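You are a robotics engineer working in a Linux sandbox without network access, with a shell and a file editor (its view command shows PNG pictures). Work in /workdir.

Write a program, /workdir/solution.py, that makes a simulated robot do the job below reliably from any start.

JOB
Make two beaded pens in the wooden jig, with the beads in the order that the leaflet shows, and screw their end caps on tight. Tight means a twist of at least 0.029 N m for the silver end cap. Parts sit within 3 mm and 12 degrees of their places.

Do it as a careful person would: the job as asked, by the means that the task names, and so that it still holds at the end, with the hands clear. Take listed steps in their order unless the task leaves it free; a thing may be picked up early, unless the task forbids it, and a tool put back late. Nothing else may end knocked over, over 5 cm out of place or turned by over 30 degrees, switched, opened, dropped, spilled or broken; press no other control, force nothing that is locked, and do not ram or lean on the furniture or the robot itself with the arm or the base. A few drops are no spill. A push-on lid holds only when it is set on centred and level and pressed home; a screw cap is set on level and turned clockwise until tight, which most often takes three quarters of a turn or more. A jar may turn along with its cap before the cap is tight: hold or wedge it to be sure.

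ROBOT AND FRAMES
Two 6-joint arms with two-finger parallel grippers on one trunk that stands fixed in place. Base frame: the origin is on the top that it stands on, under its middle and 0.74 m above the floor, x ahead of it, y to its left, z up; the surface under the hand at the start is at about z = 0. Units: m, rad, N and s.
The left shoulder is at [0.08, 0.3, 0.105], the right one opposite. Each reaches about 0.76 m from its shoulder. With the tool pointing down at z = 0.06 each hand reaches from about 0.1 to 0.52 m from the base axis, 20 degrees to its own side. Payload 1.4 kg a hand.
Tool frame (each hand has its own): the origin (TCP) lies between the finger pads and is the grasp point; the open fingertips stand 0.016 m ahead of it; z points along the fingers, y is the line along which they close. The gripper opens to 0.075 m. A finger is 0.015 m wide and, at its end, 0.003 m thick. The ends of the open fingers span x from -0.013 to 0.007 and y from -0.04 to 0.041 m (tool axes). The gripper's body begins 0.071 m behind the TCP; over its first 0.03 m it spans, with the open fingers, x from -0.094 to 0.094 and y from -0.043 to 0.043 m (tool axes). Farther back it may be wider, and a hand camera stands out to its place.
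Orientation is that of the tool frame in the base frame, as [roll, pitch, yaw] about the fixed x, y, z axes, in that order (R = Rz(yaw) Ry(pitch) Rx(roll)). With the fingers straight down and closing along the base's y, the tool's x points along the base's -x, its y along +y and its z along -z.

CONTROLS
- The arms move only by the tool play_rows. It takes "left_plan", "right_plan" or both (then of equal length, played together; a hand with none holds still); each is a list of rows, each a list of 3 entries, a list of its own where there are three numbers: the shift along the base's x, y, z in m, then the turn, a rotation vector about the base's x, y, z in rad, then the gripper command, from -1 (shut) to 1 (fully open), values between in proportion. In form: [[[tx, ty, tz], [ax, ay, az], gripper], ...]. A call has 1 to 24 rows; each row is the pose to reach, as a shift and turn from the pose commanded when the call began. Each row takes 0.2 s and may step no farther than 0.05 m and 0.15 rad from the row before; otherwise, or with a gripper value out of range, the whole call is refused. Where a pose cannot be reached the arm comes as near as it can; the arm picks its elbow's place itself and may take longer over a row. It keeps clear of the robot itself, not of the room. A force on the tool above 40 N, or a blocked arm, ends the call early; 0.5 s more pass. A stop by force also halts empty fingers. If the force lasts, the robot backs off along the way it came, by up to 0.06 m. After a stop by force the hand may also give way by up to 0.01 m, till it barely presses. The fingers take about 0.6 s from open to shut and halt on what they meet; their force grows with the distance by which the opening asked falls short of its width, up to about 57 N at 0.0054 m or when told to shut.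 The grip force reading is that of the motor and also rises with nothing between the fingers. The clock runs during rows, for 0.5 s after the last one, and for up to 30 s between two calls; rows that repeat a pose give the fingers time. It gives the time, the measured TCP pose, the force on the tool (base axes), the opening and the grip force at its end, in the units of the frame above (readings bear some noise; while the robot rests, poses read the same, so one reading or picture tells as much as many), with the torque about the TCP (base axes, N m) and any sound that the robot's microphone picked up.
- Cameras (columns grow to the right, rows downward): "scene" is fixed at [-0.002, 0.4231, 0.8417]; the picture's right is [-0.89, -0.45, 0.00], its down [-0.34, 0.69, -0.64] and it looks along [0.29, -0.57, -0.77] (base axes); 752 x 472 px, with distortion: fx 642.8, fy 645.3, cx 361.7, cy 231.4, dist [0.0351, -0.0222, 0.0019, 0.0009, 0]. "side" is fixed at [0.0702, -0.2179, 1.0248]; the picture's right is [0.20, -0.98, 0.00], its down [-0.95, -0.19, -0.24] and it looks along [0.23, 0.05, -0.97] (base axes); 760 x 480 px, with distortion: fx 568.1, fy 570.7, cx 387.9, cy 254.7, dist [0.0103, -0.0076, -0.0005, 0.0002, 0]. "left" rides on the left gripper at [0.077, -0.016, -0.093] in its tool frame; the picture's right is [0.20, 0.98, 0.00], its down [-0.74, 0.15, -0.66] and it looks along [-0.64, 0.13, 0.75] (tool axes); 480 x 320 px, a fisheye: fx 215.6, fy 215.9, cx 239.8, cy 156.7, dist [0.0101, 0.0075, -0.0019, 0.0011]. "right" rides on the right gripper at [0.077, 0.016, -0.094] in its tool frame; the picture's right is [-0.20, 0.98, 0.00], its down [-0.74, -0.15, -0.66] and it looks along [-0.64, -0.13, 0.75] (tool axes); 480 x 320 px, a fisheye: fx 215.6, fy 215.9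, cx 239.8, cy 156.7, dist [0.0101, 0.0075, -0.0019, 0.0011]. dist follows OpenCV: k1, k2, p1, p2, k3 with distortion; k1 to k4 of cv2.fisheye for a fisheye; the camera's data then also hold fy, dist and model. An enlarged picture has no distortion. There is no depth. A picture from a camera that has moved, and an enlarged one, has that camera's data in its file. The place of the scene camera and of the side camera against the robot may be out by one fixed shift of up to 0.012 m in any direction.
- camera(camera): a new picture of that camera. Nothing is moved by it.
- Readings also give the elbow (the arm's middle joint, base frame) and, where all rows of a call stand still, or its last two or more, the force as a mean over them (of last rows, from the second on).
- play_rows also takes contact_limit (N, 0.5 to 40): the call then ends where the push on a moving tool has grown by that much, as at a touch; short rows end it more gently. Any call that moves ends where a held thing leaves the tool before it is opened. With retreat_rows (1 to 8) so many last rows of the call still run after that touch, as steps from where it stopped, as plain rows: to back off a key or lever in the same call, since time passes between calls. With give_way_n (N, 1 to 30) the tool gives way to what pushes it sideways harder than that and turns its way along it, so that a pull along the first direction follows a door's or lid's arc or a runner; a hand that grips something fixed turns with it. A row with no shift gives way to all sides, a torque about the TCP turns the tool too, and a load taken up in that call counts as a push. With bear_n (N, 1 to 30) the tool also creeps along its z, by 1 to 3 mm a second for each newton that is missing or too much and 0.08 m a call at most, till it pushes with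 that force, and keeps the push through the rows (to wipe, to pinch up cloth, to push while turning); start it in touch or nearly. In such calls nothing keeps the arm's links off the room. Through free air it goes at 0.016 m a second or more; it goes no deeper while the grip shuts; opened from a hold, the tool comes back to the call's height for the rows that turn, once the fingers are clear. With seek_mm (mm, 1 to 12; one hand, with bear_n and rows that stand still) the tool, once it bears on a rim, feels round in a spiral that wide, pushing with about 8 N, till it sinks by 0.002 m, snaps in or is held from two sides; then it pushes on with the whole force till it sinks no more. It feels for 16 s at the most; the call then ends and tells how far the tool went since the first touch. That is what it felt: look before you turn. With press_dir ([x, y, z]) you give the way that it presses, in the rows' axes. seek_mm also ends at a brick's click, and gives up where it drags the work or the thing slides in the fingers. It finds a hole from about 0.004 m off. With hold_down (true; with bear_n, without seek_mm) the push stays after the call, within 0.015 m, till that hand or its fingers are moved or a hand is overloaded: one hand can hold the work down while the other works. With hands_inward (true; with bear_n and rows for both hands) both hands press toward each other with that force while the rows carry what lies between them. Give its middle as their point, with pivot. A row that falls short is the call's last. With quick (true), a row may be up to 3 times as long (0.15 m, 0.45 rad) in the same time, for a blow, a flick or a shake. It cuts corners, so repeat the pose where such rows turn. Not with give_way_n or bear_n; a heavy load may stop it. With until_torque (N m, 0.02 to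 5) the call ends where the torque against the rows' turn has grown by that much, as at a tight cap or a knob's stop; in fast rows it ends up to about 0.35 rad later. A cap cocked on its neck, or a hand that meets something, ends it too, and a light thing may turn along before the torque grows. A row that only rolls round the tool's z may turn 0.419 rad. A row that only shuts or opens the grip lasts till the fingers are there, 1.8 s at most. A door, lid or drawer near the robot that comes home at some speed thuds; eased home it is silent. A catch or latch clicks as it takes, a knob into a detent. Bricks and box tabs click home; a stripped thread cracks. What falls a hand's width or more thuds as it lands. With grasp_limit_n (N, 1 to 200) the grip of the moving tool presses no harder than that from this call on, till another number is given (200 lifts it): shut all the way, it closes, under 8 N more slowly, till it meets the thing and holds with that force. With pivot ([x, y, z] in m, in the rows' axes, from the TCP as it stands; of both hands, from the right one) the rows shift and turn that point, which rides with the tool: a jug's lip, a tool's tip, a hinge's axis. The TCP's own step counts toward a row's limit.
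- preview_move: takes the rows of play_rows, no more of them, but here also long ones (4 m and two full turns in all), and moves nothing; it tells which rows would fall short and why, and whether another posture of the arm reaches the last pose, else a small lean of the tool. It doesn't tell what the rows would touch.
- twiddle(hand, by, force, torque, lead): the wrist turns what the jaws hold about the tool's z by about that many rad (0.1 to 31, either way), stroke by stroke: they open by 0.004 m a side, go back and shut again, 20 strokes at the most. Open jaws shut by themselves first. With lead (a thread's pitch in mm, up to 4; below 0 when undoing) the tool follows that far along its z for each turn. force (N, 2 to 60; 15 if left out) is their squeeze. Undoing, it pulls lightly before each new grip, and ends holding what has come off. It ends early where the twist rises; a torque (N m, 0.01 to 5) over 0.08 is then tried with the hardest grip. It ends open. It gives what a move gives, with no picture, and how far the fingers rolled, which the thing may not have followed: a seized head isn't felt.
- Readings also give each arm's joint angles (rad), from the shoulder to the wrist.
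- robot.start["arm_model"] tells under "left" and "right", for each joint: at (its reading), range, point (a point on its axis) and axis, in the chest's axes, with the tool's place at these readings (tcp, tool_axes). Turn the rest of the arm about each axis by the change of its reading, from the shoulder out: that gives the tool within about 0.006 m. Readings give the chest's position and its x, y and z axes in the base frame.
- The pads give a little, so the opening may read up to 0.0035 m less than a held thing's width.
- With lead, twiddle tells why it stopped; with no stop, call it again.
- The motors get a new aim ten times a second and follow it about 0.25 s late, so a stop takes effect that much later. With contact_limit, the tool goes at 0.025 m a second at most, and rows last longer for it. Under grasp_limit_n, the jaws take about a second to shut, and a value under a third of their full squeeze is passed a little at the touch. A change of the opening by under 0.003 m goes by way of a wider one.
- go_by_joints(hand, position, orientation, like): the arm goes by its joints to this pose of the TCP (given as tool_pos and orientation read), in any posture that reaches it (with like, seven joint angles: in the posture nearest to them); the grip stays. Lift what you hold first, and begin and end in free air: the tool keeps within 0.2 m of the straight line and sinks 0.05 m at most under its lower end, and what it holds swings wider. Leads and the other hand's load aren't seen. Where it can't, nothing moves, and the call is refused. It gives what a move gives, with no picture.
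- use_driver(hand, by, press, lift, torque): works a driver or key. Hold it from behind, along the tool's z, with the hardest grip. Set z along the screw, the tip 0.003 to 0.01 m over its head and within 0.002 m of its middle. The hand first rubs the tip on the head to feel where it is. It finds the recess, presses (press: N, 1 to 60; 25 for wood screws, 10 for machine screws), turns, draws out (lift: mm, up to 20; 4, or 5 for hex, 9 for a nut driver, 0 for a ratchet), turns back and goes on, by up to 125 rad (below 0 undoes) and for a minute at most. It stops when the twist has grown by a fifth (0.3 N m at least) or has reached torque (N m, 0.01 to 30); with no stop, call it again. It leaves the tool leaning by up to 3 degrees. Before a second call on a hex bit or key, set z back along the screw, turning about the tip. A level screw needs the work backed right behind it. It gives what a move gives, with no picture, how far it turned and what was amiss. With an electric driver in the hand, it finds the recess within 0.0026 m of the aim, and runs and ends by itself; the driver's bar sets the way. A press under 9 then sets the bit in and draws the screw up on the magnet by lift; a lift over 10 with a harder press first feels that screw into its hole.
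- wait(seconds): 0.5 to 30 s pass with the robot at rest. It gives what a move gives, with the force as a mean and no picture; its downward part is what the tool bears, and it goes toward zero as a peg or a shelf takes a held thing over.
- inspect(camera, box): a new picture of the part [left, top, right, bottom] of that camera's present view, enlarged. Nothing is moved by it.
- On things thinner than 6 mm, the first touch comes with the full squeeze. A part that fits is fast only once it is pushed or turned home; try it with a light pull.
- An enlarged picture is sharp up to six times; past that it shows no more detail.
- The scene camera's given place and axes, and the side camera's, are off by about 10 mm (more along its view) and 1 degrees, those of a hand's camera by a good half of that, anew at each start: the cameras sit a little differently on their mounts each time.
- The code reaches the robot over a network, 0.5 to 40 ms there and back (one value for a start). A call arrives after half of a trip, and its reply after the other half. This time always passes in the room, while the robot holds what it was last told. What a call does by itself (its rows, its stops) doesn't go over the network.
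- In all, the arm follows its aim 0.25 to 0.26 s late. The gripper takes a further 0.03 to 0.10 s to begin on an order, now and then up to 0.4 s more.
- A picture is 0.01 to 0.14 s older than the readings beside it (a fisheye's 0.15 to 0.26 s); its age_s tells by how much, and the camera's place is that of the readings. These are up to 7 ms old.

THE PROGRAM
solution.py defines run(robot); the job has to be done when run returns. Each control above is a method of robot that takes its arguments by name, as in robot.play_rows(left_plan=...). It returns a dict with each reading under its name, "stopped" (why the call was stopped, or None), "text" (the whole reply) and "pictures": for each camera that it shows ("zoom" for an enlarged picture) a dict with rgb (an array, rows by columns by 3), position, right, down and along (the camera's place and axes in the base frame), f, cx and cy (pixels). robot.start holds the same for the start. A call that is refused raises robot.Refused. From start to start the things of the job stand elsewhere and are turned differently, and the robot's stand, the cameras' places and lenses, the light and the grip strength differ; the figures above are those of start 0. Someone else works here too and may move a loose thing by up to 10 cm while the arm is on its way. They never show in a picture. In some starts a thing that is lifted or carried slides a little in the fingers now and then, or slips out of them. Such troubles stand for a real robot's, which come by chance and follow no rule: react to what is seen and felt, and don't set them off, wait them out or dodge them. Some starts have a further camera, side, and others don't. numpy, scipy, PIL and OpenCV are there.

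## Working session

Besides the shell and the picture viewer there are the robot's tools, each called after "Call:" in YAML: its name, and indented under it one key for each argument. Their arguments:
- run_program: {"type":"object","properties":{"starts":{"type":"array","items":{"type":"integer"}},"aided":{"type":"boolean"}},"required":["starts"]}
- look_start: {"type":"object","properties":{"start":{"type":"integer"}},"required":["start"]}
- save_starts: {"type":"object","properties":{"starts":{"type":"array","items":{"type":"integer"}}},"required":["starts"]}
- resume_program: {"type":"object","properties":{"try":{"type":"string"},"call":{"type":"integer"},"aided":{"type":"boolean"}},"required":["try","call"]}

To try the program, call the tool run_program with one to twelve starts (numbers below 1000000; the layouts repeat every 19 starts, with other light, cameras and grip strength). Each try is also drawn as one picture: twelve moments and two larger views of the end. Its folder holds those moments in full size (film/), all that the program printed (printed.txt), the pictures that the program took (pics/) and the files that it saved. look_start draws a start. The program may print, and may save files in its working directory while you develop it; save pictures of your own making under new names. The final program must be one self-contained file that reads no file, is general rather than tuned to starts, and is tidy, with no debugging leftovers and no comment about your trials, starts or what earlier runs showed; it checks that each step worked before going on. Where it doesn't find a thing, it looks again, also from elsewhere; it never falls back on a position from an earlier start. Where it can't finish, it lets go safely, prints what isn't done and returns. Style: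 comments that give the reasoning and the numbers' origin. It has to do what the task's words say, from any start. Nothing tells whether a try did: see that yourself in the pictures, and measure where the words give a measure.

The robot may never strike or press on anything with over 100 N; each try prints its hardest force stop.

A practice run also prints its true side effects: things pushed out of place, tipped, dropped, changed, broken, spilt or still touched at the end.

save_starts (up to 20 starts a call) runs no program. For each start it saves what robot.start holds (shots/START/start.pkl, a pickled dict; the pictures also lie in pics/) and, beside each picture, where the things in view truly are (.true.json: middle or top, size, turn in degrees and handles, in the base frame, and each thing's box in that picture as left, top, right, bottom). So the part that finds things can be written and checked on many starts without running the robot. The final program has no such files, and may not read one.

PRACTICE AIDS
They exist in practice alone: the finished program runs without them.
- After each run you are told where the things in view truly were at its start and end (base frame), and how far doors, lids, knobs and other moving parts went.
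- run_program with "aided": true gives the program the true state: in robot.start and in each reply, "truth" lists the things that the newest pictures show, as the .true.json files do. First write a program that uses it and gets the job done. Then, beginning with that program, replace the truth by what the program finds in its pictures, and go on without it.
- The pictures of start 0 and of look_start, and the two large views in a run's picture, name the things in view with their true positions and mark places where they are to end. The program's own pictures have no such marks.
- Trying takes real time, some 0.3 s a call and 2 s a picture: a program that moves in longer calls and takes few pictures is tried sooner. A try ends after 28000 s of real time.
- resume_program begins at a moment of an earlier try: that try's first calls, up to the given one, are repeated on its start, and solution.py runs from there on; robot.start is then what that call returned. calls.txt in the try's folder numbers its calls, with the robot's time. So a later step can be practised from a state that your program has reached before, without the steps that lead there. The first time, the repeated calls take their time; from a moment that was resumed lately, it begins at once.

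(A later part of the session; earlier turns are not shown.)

View /workdir/tmp/m.png

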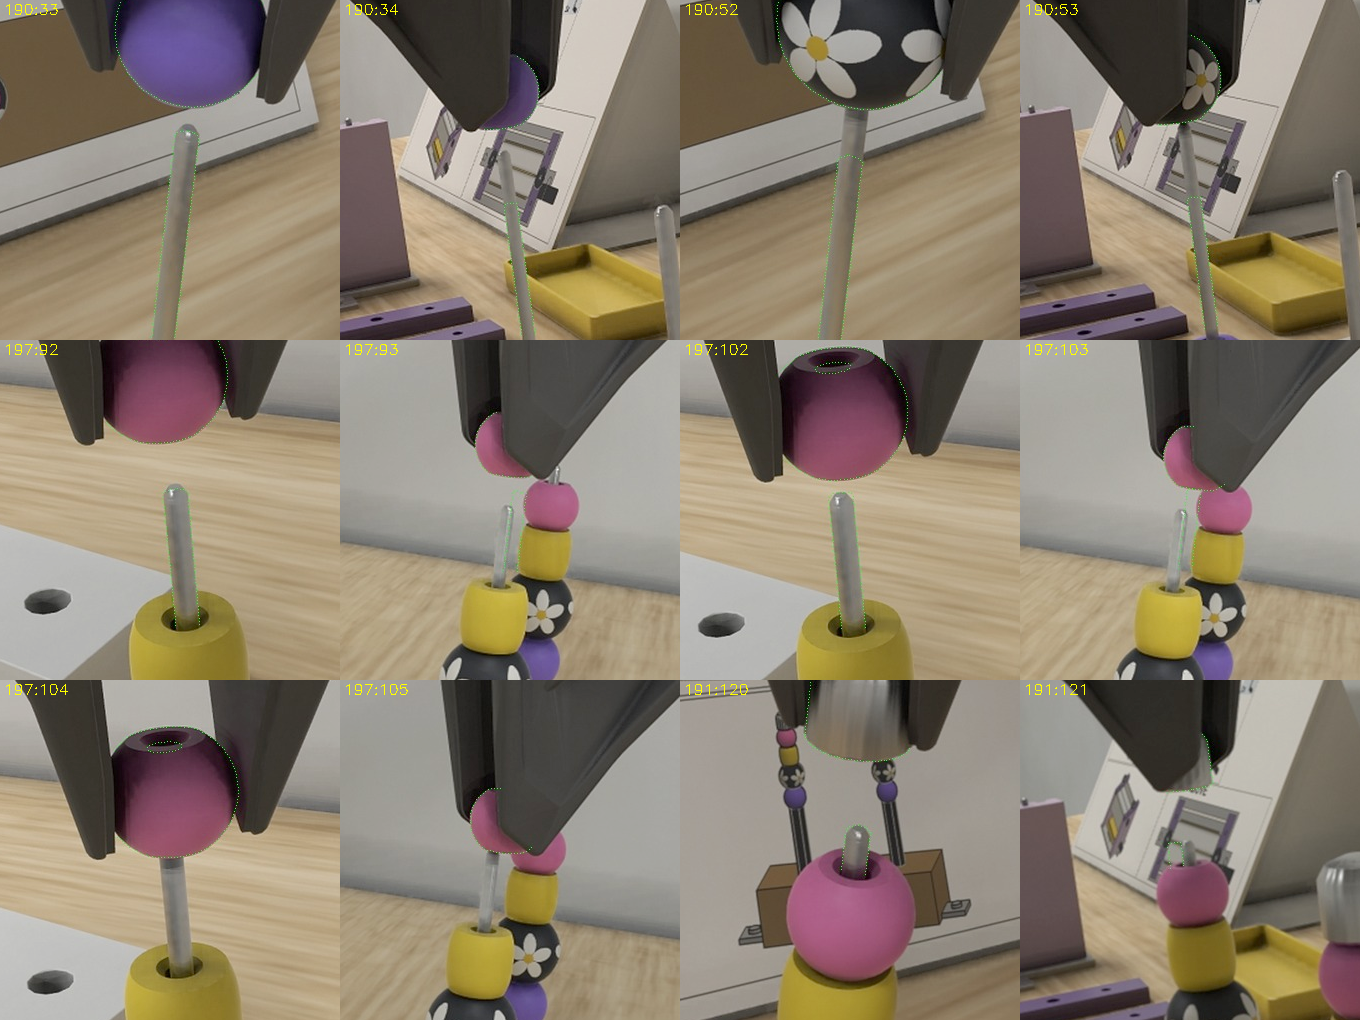

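```bash
cd /workdir; ls; wc -l src/*.py
```

```text
__pycache__
dev
pics
runs
shots
solution.py
src
start0
tmp
   162 src/a_geom.py
   332 src/b_arm.py
   199 src/c_shape.py
   162 src/d_calib.py
   153 src/e_scene.py
   119 src/f_space.py
   188 src/g_things.py
   136 src/h_survey.py
    91 src/h_y_fit.py
   586 src/i_job.py
  2128 total
```

```bash
cd /workdir; cat src/a_geom.py src/b_arm.py
```

```text
"""Make two beaded pens in the jig: blanks, purple, daisy, yellow and pink beads, end caps.

The arms read several degrees wrong and their joints stick, so the program first calibrates
them against the beads lying on the table, and then fits every part under the eyes of both
hand cameras: one hand carries the part, the other watches from the side.
Lengths are in metres and angles in radians; MM turns millimetres into metres.
"""
import copy
import itertools
from collections import Counter, namedtuple
from functools import cached_property

import cv2
import numpy as np
from scipy import ndimage
from scipy.sparse.csgraph import shortest_path
from scipy.spatial import cKDTree
from scipy.spatial.transform import Rotation

MM = 0.001
EX, EY, UP = np.eye(3)


class Trouble(Exception):
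    """A step did not work out; the caller tries again or gives the job up."""


class Lost(Trouble):
    """Something is not where it was thought to be; the table has to be looked over again."""


# ---------------------------------------------------------------- geometry

def norm(v):
    return np.linalg.norm(v, axis=-1)


def unit(v):
    return np.asarray(v, float) / (norm(v)[..., None] + 1e-12)


def turn(vector):
    return Rotation.from_rotvec(vector).as_matrix()


def turn_of(matrix):
    return Rotation.from_matrix(matrix).as_rotvec()


def heading(yaw):
    return np.array([np.cos(yaw), np.sin(yaw), 0.0])


def bearing(v):
    return np.arctan2(v[..., 1], v[..., 0])


def wrap(angle):
    return (angle + np.pi) % (2 * np.pi) - np.pi


def level(v):
    return np.asarray(v) * [1.0, 1.0, 0.0]


def attitude(yaw, tilt, bank=0.0):
    """Tool axes with the fingers leaning by tilt from straight down toward the heading yaw, and sideways by bank."""
    return turn(UP * yaw) @ turn(-EY * tilt) @ np.diag([-1.0, 1.0, -1.0]) @ turn(EX * bank)


def frame_about(axis, toward=EX):
    """Axes whose z is the given one and whose x lies as near to `toward` as it can."""
    z = unit(axis)
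    y = np.cross(z, toward)
    y = unit(y if norm(y) > 0.1 else np.cross(z, np.roll(toward, 1)))
    return np.column_stack([np.cross(y, z), y, z])


class Chain:
    """Kinematics of one arm, for one posture or a stack of them."""

    JOINTS = [0, 1, 3, 4, 5, 6]     # of the seven angles that are read, the third is a dummy

    def __init__(self, start, side):
        model = start["arm_model"][side]
        chest, axes = np.array(start["chest position"]), np.array(start["chest axes"])
        self.rest = np.array(model["at"])[self.JOINTS]
        self.low, self.high = np.array(model["range"])[self.JOINTS].T
        self.low[2] = 0.42      # the arm is stretched out at 0.38, and cannot be steered about there
        self.points = np.array(model["point"])[self.JOINTS] @ axes + chest
        self.axes = unit(np.array(model["axis"])[self.JOINTS] @ axes)
        self.tcp = np.array(model["tcp"]) @ axes + chest
        self.tool = turn(turn_of((np.array(model["tool_axes"]) @ axes).T))
        self.skew = np.array([np.cross(np.eye(3), a) for a in self.axes])
        self.base = level(self.points[0])

    def moved(self, shift, lean):
        """The same arm on a base that is shifted and leans."""
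        other, R = copy.copy(self), turn(lean)
        other.points, other.tcp = ((p - self.base) @ R.T + self.base + shift for p in (self.points, self.tcp))
        other.axes, other.tool, other.skew = self.axes @ R.T, R @ self.tool, R @ self.skew @ R.T
        return other

    def forward(self, q):
        """TCP, tool axes, and each joint's place and axis."""
        angle = (np.asarray(q) - self.rest)[..., None, None]
        step = np.eye(3) + np.sin(angle) * self.skew + (1 - np.cos(angle)) * (self.skew @ self.skew)
        R, at = step[..., 0, :, :], np.broadcast_to(self.points[0], np.shape(q)[:-1] + (3,))
        places, axes = [at], [R @ self.axes[0]]
        for j in range(1, 6):
            at = at + R @ (self.points[j] - self.points[j - 1])
            R = R @ step[..., j, :, :]
            places.append(at)
            axes.append(R @ self.axes[j])
        return at + R @ (self.tcp - self.points[5]), R @ self.tool, np.stack(places, -2), np.stack(axes, -2)

    def pose(self, q):
        return self.forward(q)[:2]

    def jacobian(self, q, point=np.zeros(3)):
        """Pose of a point of the tool, and its shift and turn for each joint."""
        p, R, places, axes = self.forward(q)
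        p = p + R @ point
        return p, R, np.concatenate([np.cross(axes, p[..., None, :] - places), axes], -1).swapaxes(-1, -2)

    def solve(self, p, R, low, high, seed=None):
        """Postures between low and high that come nearest to a stack of poses, and which of them get there."""
        p, R = np.reshape(p, (-1, 3)), np.reshape(R, (-1, 3, 3))
        q = np.tile(self.rest if seed is None else seed, (len(p), 1))
        if seed is None:
            # The first joint aims at the wrist; the last makes up the rest of the heading.
            wrist = p + R @ (self.tool.T @ (self.points[5] - self.tcp + 0.055 * UP))
            swing = wrap(bearing(wrist - self.base) - bearing(self.points[5] - self.base))
            roll = wrap(bearing(R[:, :, 1]) - bearing(self.tool[:, 1]) - swing)
            q[:, 0] += swing * np.sign(self.axes[0, 2])
            q[:, 5] += roll * np.sign(self.axes[5, 2])
        weight, live = np.array([1, 1, 1, 0.1, 0.1, 0.1]), np.arange(len(p))
        q, reached = np.clip(q, low, high), np.zeros(len(p), bool)
        for _ in range(25):
            now, axes, J = self.jacobian(q[live])
            error = np.c_[p[live] - now, turn_of(R[live] @ axes.swapaxes(1, 2))] * weight
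            reached[live] = norm(error) < 1e-5
            Jt, free = (J * weight[:, None]).swapaxes(1, 2), True
            for _ in range(2):
                # Joints that the step would take past their ends are left out of it.
                Jt = Jt * free
                step = np.linalg.solve(Jt @ Jt.swapaxes(1, 2) + 1e-5 * np.eye(6), Jt @ error[..., None])[..., 0]
                free = np.where(step > 0, q[live] < high, q[live] > low)[..., None]
            q[live] = np.clip(q[live] + step * 0.4 / np.maximum(np.abs(step).max(1, keepdims=True), 0.4), low, high)
            live = live[np.abs(step).max(1) > 1e-5]
            if not len(live):
                break
        return q, reached

    def gravity(self, q):
        """Gravity's torque on each joint (kg m), for rough masses of upper arm, forearm and hand."""
        p, R, places, axes = self.forward(q)
        lumps = ((1.3, (places[..., 1, :] + places[..., 2, :]) / 2, 2),
                 (1.0, (places[..., 2, :] + places[..., 3, :]) / 2, 3),
                 (1.0, p + R @ [-0.04, 0.0, -0.14], 6))
        return sum(mass * (np.cross(at[..., None, :] - places, -UP) * axes).sum(-1) * (np.arange(6) < borne)
                   for mass, at, borne in lumps)


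# ---------------------------------------------------------------- pictures

class View:
    """One picture of a hand camera, placed by the arm's calibration."""

    def __init__(self, arm, picture):
        self.arm, self.q, self.width = arm, arm.q, arm.width
        self.rgb = np.ascontiguousarray(picture["rgb"])
        self.size = np.array(self.rgb.shape[1::-1])
        self.focal = np.array([picture["f"], picture.get("fy", picture["f"])])
        self.centre = np.array([picture["cx"], picture["cy"]])
        self.fisheye = picture["dist"] if picture.get("model") == "fisheye" else None
        self.place()

    def place(self):
        self.tcp, self.tool = self.arm.pose(self.q)
        self.eye, self.axes = self.arm.camera(self.q)

    @cached_property
    def edges(self):
        return Edges(self)

    @cached_property
    def logs(self):
        """log(red / green), log(blue / green) and log(green) of each pixel."""
        r, g, b = cv2.split(np.log(cv2.GaussianBlur(self.rgb.astype(np.float32), (0, 0), 0.7) + 4))
        return np.dstack([r - g, b - g, g])

    def tint(self):
        return self.logs - self.arm.wood

    def bend(self, angle):
        k, t = self.fisheye, angle * angle
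        return angle * (1 + t * (k[0] + t * (k[1] + t * (k[2] + t * k[3]))))

    def pixel(self, d):
        """Where a direction, given in the camera's axes, shows."""
        if self.fisheye is None:
            return d[..., :2] / np.maximum(d[..., 2:], 1e-6) * self.focal + self.centre
        off = norm(d[..., :2])[..., None] + 1e-12
        return d[..., :2] / off * self.bend(np.arctan2(off, d[..., 2:])) * self.focal + self.centre

    def project(self, points):
        return self.pixel((np.asarray(points) - self.eye) @ self.axes)

    def direction(self, pixels):
        """The direction of pixels in the camera's axes."""
        xy = (np.asarray(pixels, float) - self.centre) / self.focal
        if self.fisheye is None:
            return unit(np.concatenate([xy, np.ones_like(xy[..., :1])], -1))
        angle = bent = norm(xy)[..., None] + 1e-12
        for _ in range(6):
            angle = angle * bent / self.bend(angle)
        return np.concatenate([xy / bent * np.sin(angle), np.cos(angle)], -1)

    def ray(self, pixels):
        return self.direction(pixels) @ self.axes.T

    def on_plane(self, pixels, height):
        ray = self.ray(pixels)
        return self.eye + ray * (height - self.eye[2]) / np.minimum(ray[..., 2:], -1e-3)

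    def holds(self, pixels, border=1):
        return ((pixels >= border) & (pixels <= self.size - 1 - border)).all(-1)

    def sample(self, image, pixels):
        pixels = np.asarray(pixels, np.float32)
        flat = pixels if pixels.ndim == 3 else pixels[None]
        out = cv2.remap(image, flat, None, cv2.INTER_LINEAR, borderMode=cv2.BORDER_REPLICATE)
        return out if pixels.ndim == 3 else out[0]


# ---------------------------------------------------------------- the arms

OPEN = 0.075
ROW_SHIFT, ROW_TURN = 0.045, 0.14       # a little under the limits of one row
ROWS_PER_CALL = 20                      # keeps a call's whole turn under half a circle
PLAY = np.array([2.5, 0.4, 0.2, 0.4, 1.3, 0.4]) / 1000      # each link trails its motor by so much
FRICTION = np.array([4, 8, 5.5, 4.5, 4.5, 4.5]) / 1000      # and each motor its command
FEW_JOINTS = [list(c) for count in (1, 2, 3) for c in itertools.combinations(range(5), count)]


class Arm:
    """One arm. Postures named q are the motors' readings less their play; `true` corrects them."""

    def __init__(self, rig, side):
        self.rig, self.side = rig, side
        start = rig.robot.start
        self.chain = Chain(start, side)
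        self.q = self.chain.rest
        self.note(start)
        self.aim, self.jaws = self.q, 1.0
        p, R = self.chain.pose(self.q)
        picture = start["pictures"][side]
        axes = np.column_stack([picture["right"], picture["down"], picture["along"]])
        self.mount = R.T @ (np.array(picture["position"]) - p), turn(turn_of(R.T @ axes))
        self.correct(np.zeros(24))
        self.wide = View(self, picture)
        self.lag = np.array([-FRICTION, FRICTION])
        self.wood = None        # the table's colour to this camera
        self.clear = None       # the pixels of its wide picture that the open hand leaves free
        self.grip = None
        self.barred = []        # postures that it could not get to, or saw too little from

    def correct(self, errors):
        """Take on the joints' offsets and flex under gravity, and the shift and turn of camera and base."""
        self.errors, self.offset, self.flex = errors, errors[:6], errors[6:12]
        self.lens, self.lens_axes = self.mount[0] + errors[12:15], turn(errors[15:18]) @ self.mount[1]
        self.model = self.chain.moved(errors[18:21], errors[21:])

    def note(self, reply):
        """Fuse the joint angles (rounded to 1 mrad) with the pose (0.1 mm and 0.8 mrad of noise)."""
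        q = np.array(reply[self.side + "_joint angles"])[Chain.JOINTS]
        p, R, J = self.chain.jacobian(q)
        read = Rotation.from_euler("xyz", reply[self.side + "_orientation"]).as_matrix()
        weight = 1 / np.repeat([0.1 * MM, 0.0008], 3)
        miss = np.r_[reply[self.side + "_tool_pos"] - p, turn_of(read @ R.T)] * weight
        self.motors = q + np.linalg.lstsq(np.r_[J * weight[:, None], np.eye(6) / 0.00035],
                                          np.r_[miss, np.zeros(6)], rcond=None)[0]
        self.q = np.clip(self.q, self.motors - PLAY, self.motors + PLAY)
        self.width = reply[self.side + "_gripper_width"]
        self.force = np.array(reply[self.side + "_contact_force"])

    def true(self, q):
        return q + self.offset + self.flex * self.chain.gravity(q)

    def reading(self, true):
        """What the motors read in a true posture."""
        q = true - self.offset
        return q - self.flex * self.chain.gravity(q - self.flex * self.chain.gravity(q))

    def pose(self, q=None):
        return self.model.pose(self.true(self.q if q is None else q))

    def postures(self, p, R, near=None):
        """Postures for a stack of true poses, and which of them can be taken."""
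        low, high = self.chain.low + 0.03, self.chain.high - 0.03
        error = self.true(self.chain.rest) - self.chain.rest
        true, reached = self.model.solve(p, R, low + error, high + error, None if near is None else self.true(near))
        return np.clip(self.reading(true), low - 0.02, high + 0.02), reached & (self.leeway(self.reading(true)) > 0.01)

    def dread(self, q):
        """A cost for postures near those that did not serve."""
        return sum(8.0 * (np.abs(q - barred).max(-1) < 0.25) for barred in self.barred)

    def leeway(self, q):
        return np.minimum(q - self.chain.low, self.chain.high - q).min(-1)

    def camera(self, q=None):
        p, R = self.pose(q)
        return p + R @ self.lens, R @ self.lens_axes

    def look(self):
        self.rig.settle()
        return View(self, self.rig.robot.camera(camera=self.side)["pictures"][self.side])

    def enlarge(self, centre, half):
        """An enlarged picture about a pixel of the wide one."""
        self.rig.settle()
        centre = np.clip(np.round(centre), half, self.wide.size - half)
        box = [int(v) for v in np.r_[centre - half, centre + half]]
        return View(self, self.rig.robot.inspect(camera=self.side, box=box)["pictures"]["zoom"])

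    def zoom(self, point, radius):
        """An enlarged picture of what lies within radius of the point; 80 px give the full detail."""
        eye, axes = self.camera()
        half = np.clip(self.wide.focal[0] * radius / norm(point - eye), 40, 150)
        return self.enlarge(self.wide.pixel((point - eye) @ axes), int(half))

    def rows_to(self, waypoints):
        """Postures from the present aim through the waypoints, a row apart."""
        rows, last = [], self.aim
        for q in waypoints:
            for count in itertools.count(1):
                steps = np.linspace(last, q, count + 1)
                p, R = self.chain.pose(steps)
                if norm(np.diff(p, axis=0)).max() < ROW_SHIFT and \
                        norm(turn_of(R[1:] @ R[:-1].swapaxes(1, 2))).max() < ROW_TURN:
                    break
            rows, last = rows + list(steps[1:]), q
        return rows

    def plan(self, rows):
        """Postures as rows for the robot."""
        p0, R0 = self.chain.pose(self.aim)
        return [[(p - p0).tolist(), turn_of(R @ R0.T).tolist(), self.jaws] for p, R in zip(*self.chain.pose(np.array(rows)))]

    def may(self, waypoints):
        """Whether the robot, which keeps its own distance from itself, would let the arm go this way."""
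        rows = self.rows_to(waypoints)
        plan = self.plan(rows[::-1][::1 + len(rows) // 24][::-1])
        try:
            reply = self.rig.robot.preview_move(**{self.side + "_plan": plan})["text"]
        except self.rig.robot.Refused:
            return True
        log("may", reply[:200]) if "fall short" in reply else None
        return "would meet" not in reply

    def astray(self):
        """Whether it is farther from its aim than friction and its weight explain."""
        (p, aimed), (R, wanted) = self.chain.pose(np.array([self.motors, self.aim]))
        return norm(p - aimed) > 25 * MM or norm(turn_of(R @ wanted.T)) > 0.12

    def follow(self, path, **options):
        """Move through postures, each command led by as much as its joint will trail it."""
        path = np.asarray(path)
        step = np.diff(np.r_[[self.q], path], axis=0)
        lead = np.clip(step / 0.001, -1, 1) * (np.ptp(self.lag, axis=0) / 2 + PLAY) + self.lag.mean(0)
        stopped = self.rig.play({self: path + lead}, **options)
        if self.grip and self.width < 4 * MM:
            self.grip = None
            raise Lost("the load has slipped out of the fingers")
        return stopped

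    def line(self, goal, attitude=None, point=np.zeros(3), pace=12 * MM, **options):
        """Move a point of the tool straight to the goal, by about `pace` a row."""
        p, R = self.pose()
        start, swing = p + R @ point, np.zeros(3) if attitude is None else turn_of(attitude @ R.T)
        count = int(max(norm(goal - start) / pace, norm(swing) / 0.1)) + 1
        share = np.arange(1, count + 1)[:, None] / count
        axes = turn(share * swing) @ R
        return self.follow(self.postures(start + share * (goal - start) - axes @ point, axes, self.q)[0], **options)

    def shift(self, by, **options):
        return self.line(self.pose()[0] + by, **options)

    def step(self, change):
        """Turn some joints by a little; the others are commanded to the middle of their dead band."""
        before, moved = self.motors, change != 0
        way = (change > 0).astype(int), np.arange(6)
        aim = np.where(moved, self.q + change + np.sign(change) * PLAY + self.lag[way], before + self.lag.mean(0))
        self.rig.play({self: [aim]})
        return aim - self.motors, self.motors - before

    def nudge(self, point, goal, across, upright, tries=7):
        """Bring a point of the tool to the goal within the given distances.

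        A joint that is moved at all lands about 1.2 mrad off, so each step moves as few as will do.
        """
        unit_miss = np.array([across, across, upright, 0.03, 0.03, 0.03])
        for _ in range(tries):
            p, _, J = self.model.jacobian(self.true(self.q), point)
            miss, J = np.r_[goal - p, 0, 0, 0] / unit_miss, J / unit_miss[:, None]
            if norm(miss[:2]) < 1 and abs(miss[2]) < 1:
                return
            options = []
            for joints in FEW_JOINTS + [list(range(6))]:
                change = np.zeros(6)
                change[joints] = np.linalg.lstsq(J[:, joints], miss, rcond=None)[0]
                options.append((norm(miss - J @ change) ** 2 + (J[:3, joints] ** 2).sum() * 0.0012 ** 2, change))
            change = min(options, key=lambda option: option[0])[1]
            trailed, crept = self.step(change)
            for j in range(6):
                if change[j]:
                    way = int(change[j] > 0)
                    self.lag[way, j] += 0.15 * (np.clip(trailed[j], -0.02, 0.02) - self.lag[way, j])
                elif abs(crept[j]) > 0.001:
                    self.lag[:, j] -= 0.15 * np.clip(crept[j], -0.01, 0.01)

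    def dip_line(self, point):
        """How a point of the tool moves for each metre that the shoulder alone lowers it, and the joint's turn."""
        way = self.model.jacobian(self.true(self.q), point)[2][:3, 1]
        return -way / way[2], -1 / way[2]

    def dip(self, point, depth):
        """Lower the tool by the shoulder alone, which strays least."""
        self.step(np.eye(6)[1] * depth * self.dip_line(point)[1])

    def set_jaws(self, width):
        """Have the fingers go to this opening with the next move."""
        self.jaws = float(np.clip(2 * width / OPEN - 1, -1, 1))

    def open(self, width):
        self.set_jaws(width)
        self.rig.play({self: [self.aim]})

    def shut(self, force):
        self.jaws = -1.0
        self.rig.play({self: [self.aim]}, grasp_limit_n=force)

    def anchor(self):
        """Rows count from the commanded pose, which no reading tells; going by joints sets it."""
        p, R = self.chain.pose(self.motors)
        self.aim = self.motors
        try:
            self.rig.note(self.rig.robot.go_by_joints(
                hand=self.side, position=p.tolist(), orientation=Rotation.from_matrix(R).as_euler("xyz").tolist()))
        except self.rig.robot.Refused:
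            pass


class Rig:
    """Both arms and the calls that move them."""

    def __init__(self, robot):
        self.robot = robot
        self.arms = [Arm(self, side) for side in ("left", "right")]
        self.still = True

    def other(self, arm):
        return self.arms[arm is self.arms[0]]

    def note(self, reply):
        for arm in self.arms:
            arm.note(reply)
        self.still = False
        return reply

    def settle(self):
        """A picture is up to 0.26 s old, and the arm is only just at rest when a move ends."""
        if not self.still:
            self.note(self.robot.wait(seconds=0.5))
            self.still = True

    def play(self, plans, **options):
        """Move each arm through its waypoints. Returns why it was stopped, or None."""
        plans = {arm: arm.rows_to(waypoints) for arm, waypoints in plans.items()}
        length = max(map(len, plans.values()))
        for first in range(0, length, ROWS_PER_CALL):
            call = {}
            for arm, rows in plans.items():
                rows = (rows + rows[-1:] * (length - len(rows)))[first:first + ROWS_PER_CALL]
                call[arm.side + "_plan"], arm.aim = arm.plan(rows), rows[-1]
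            reply = self.note(self.robot.play_rows(**call, **options))
            if reply["stopped"] or any(arm.astray() for arm in plans):
                log("ASTRAY", reply["stopped"], *[(arm.aim - arm.motors) for arm in plans])
                for arm in plans:
                    arm.anchor()
                return reply["stopped"] or "it fell short"
        return None
```

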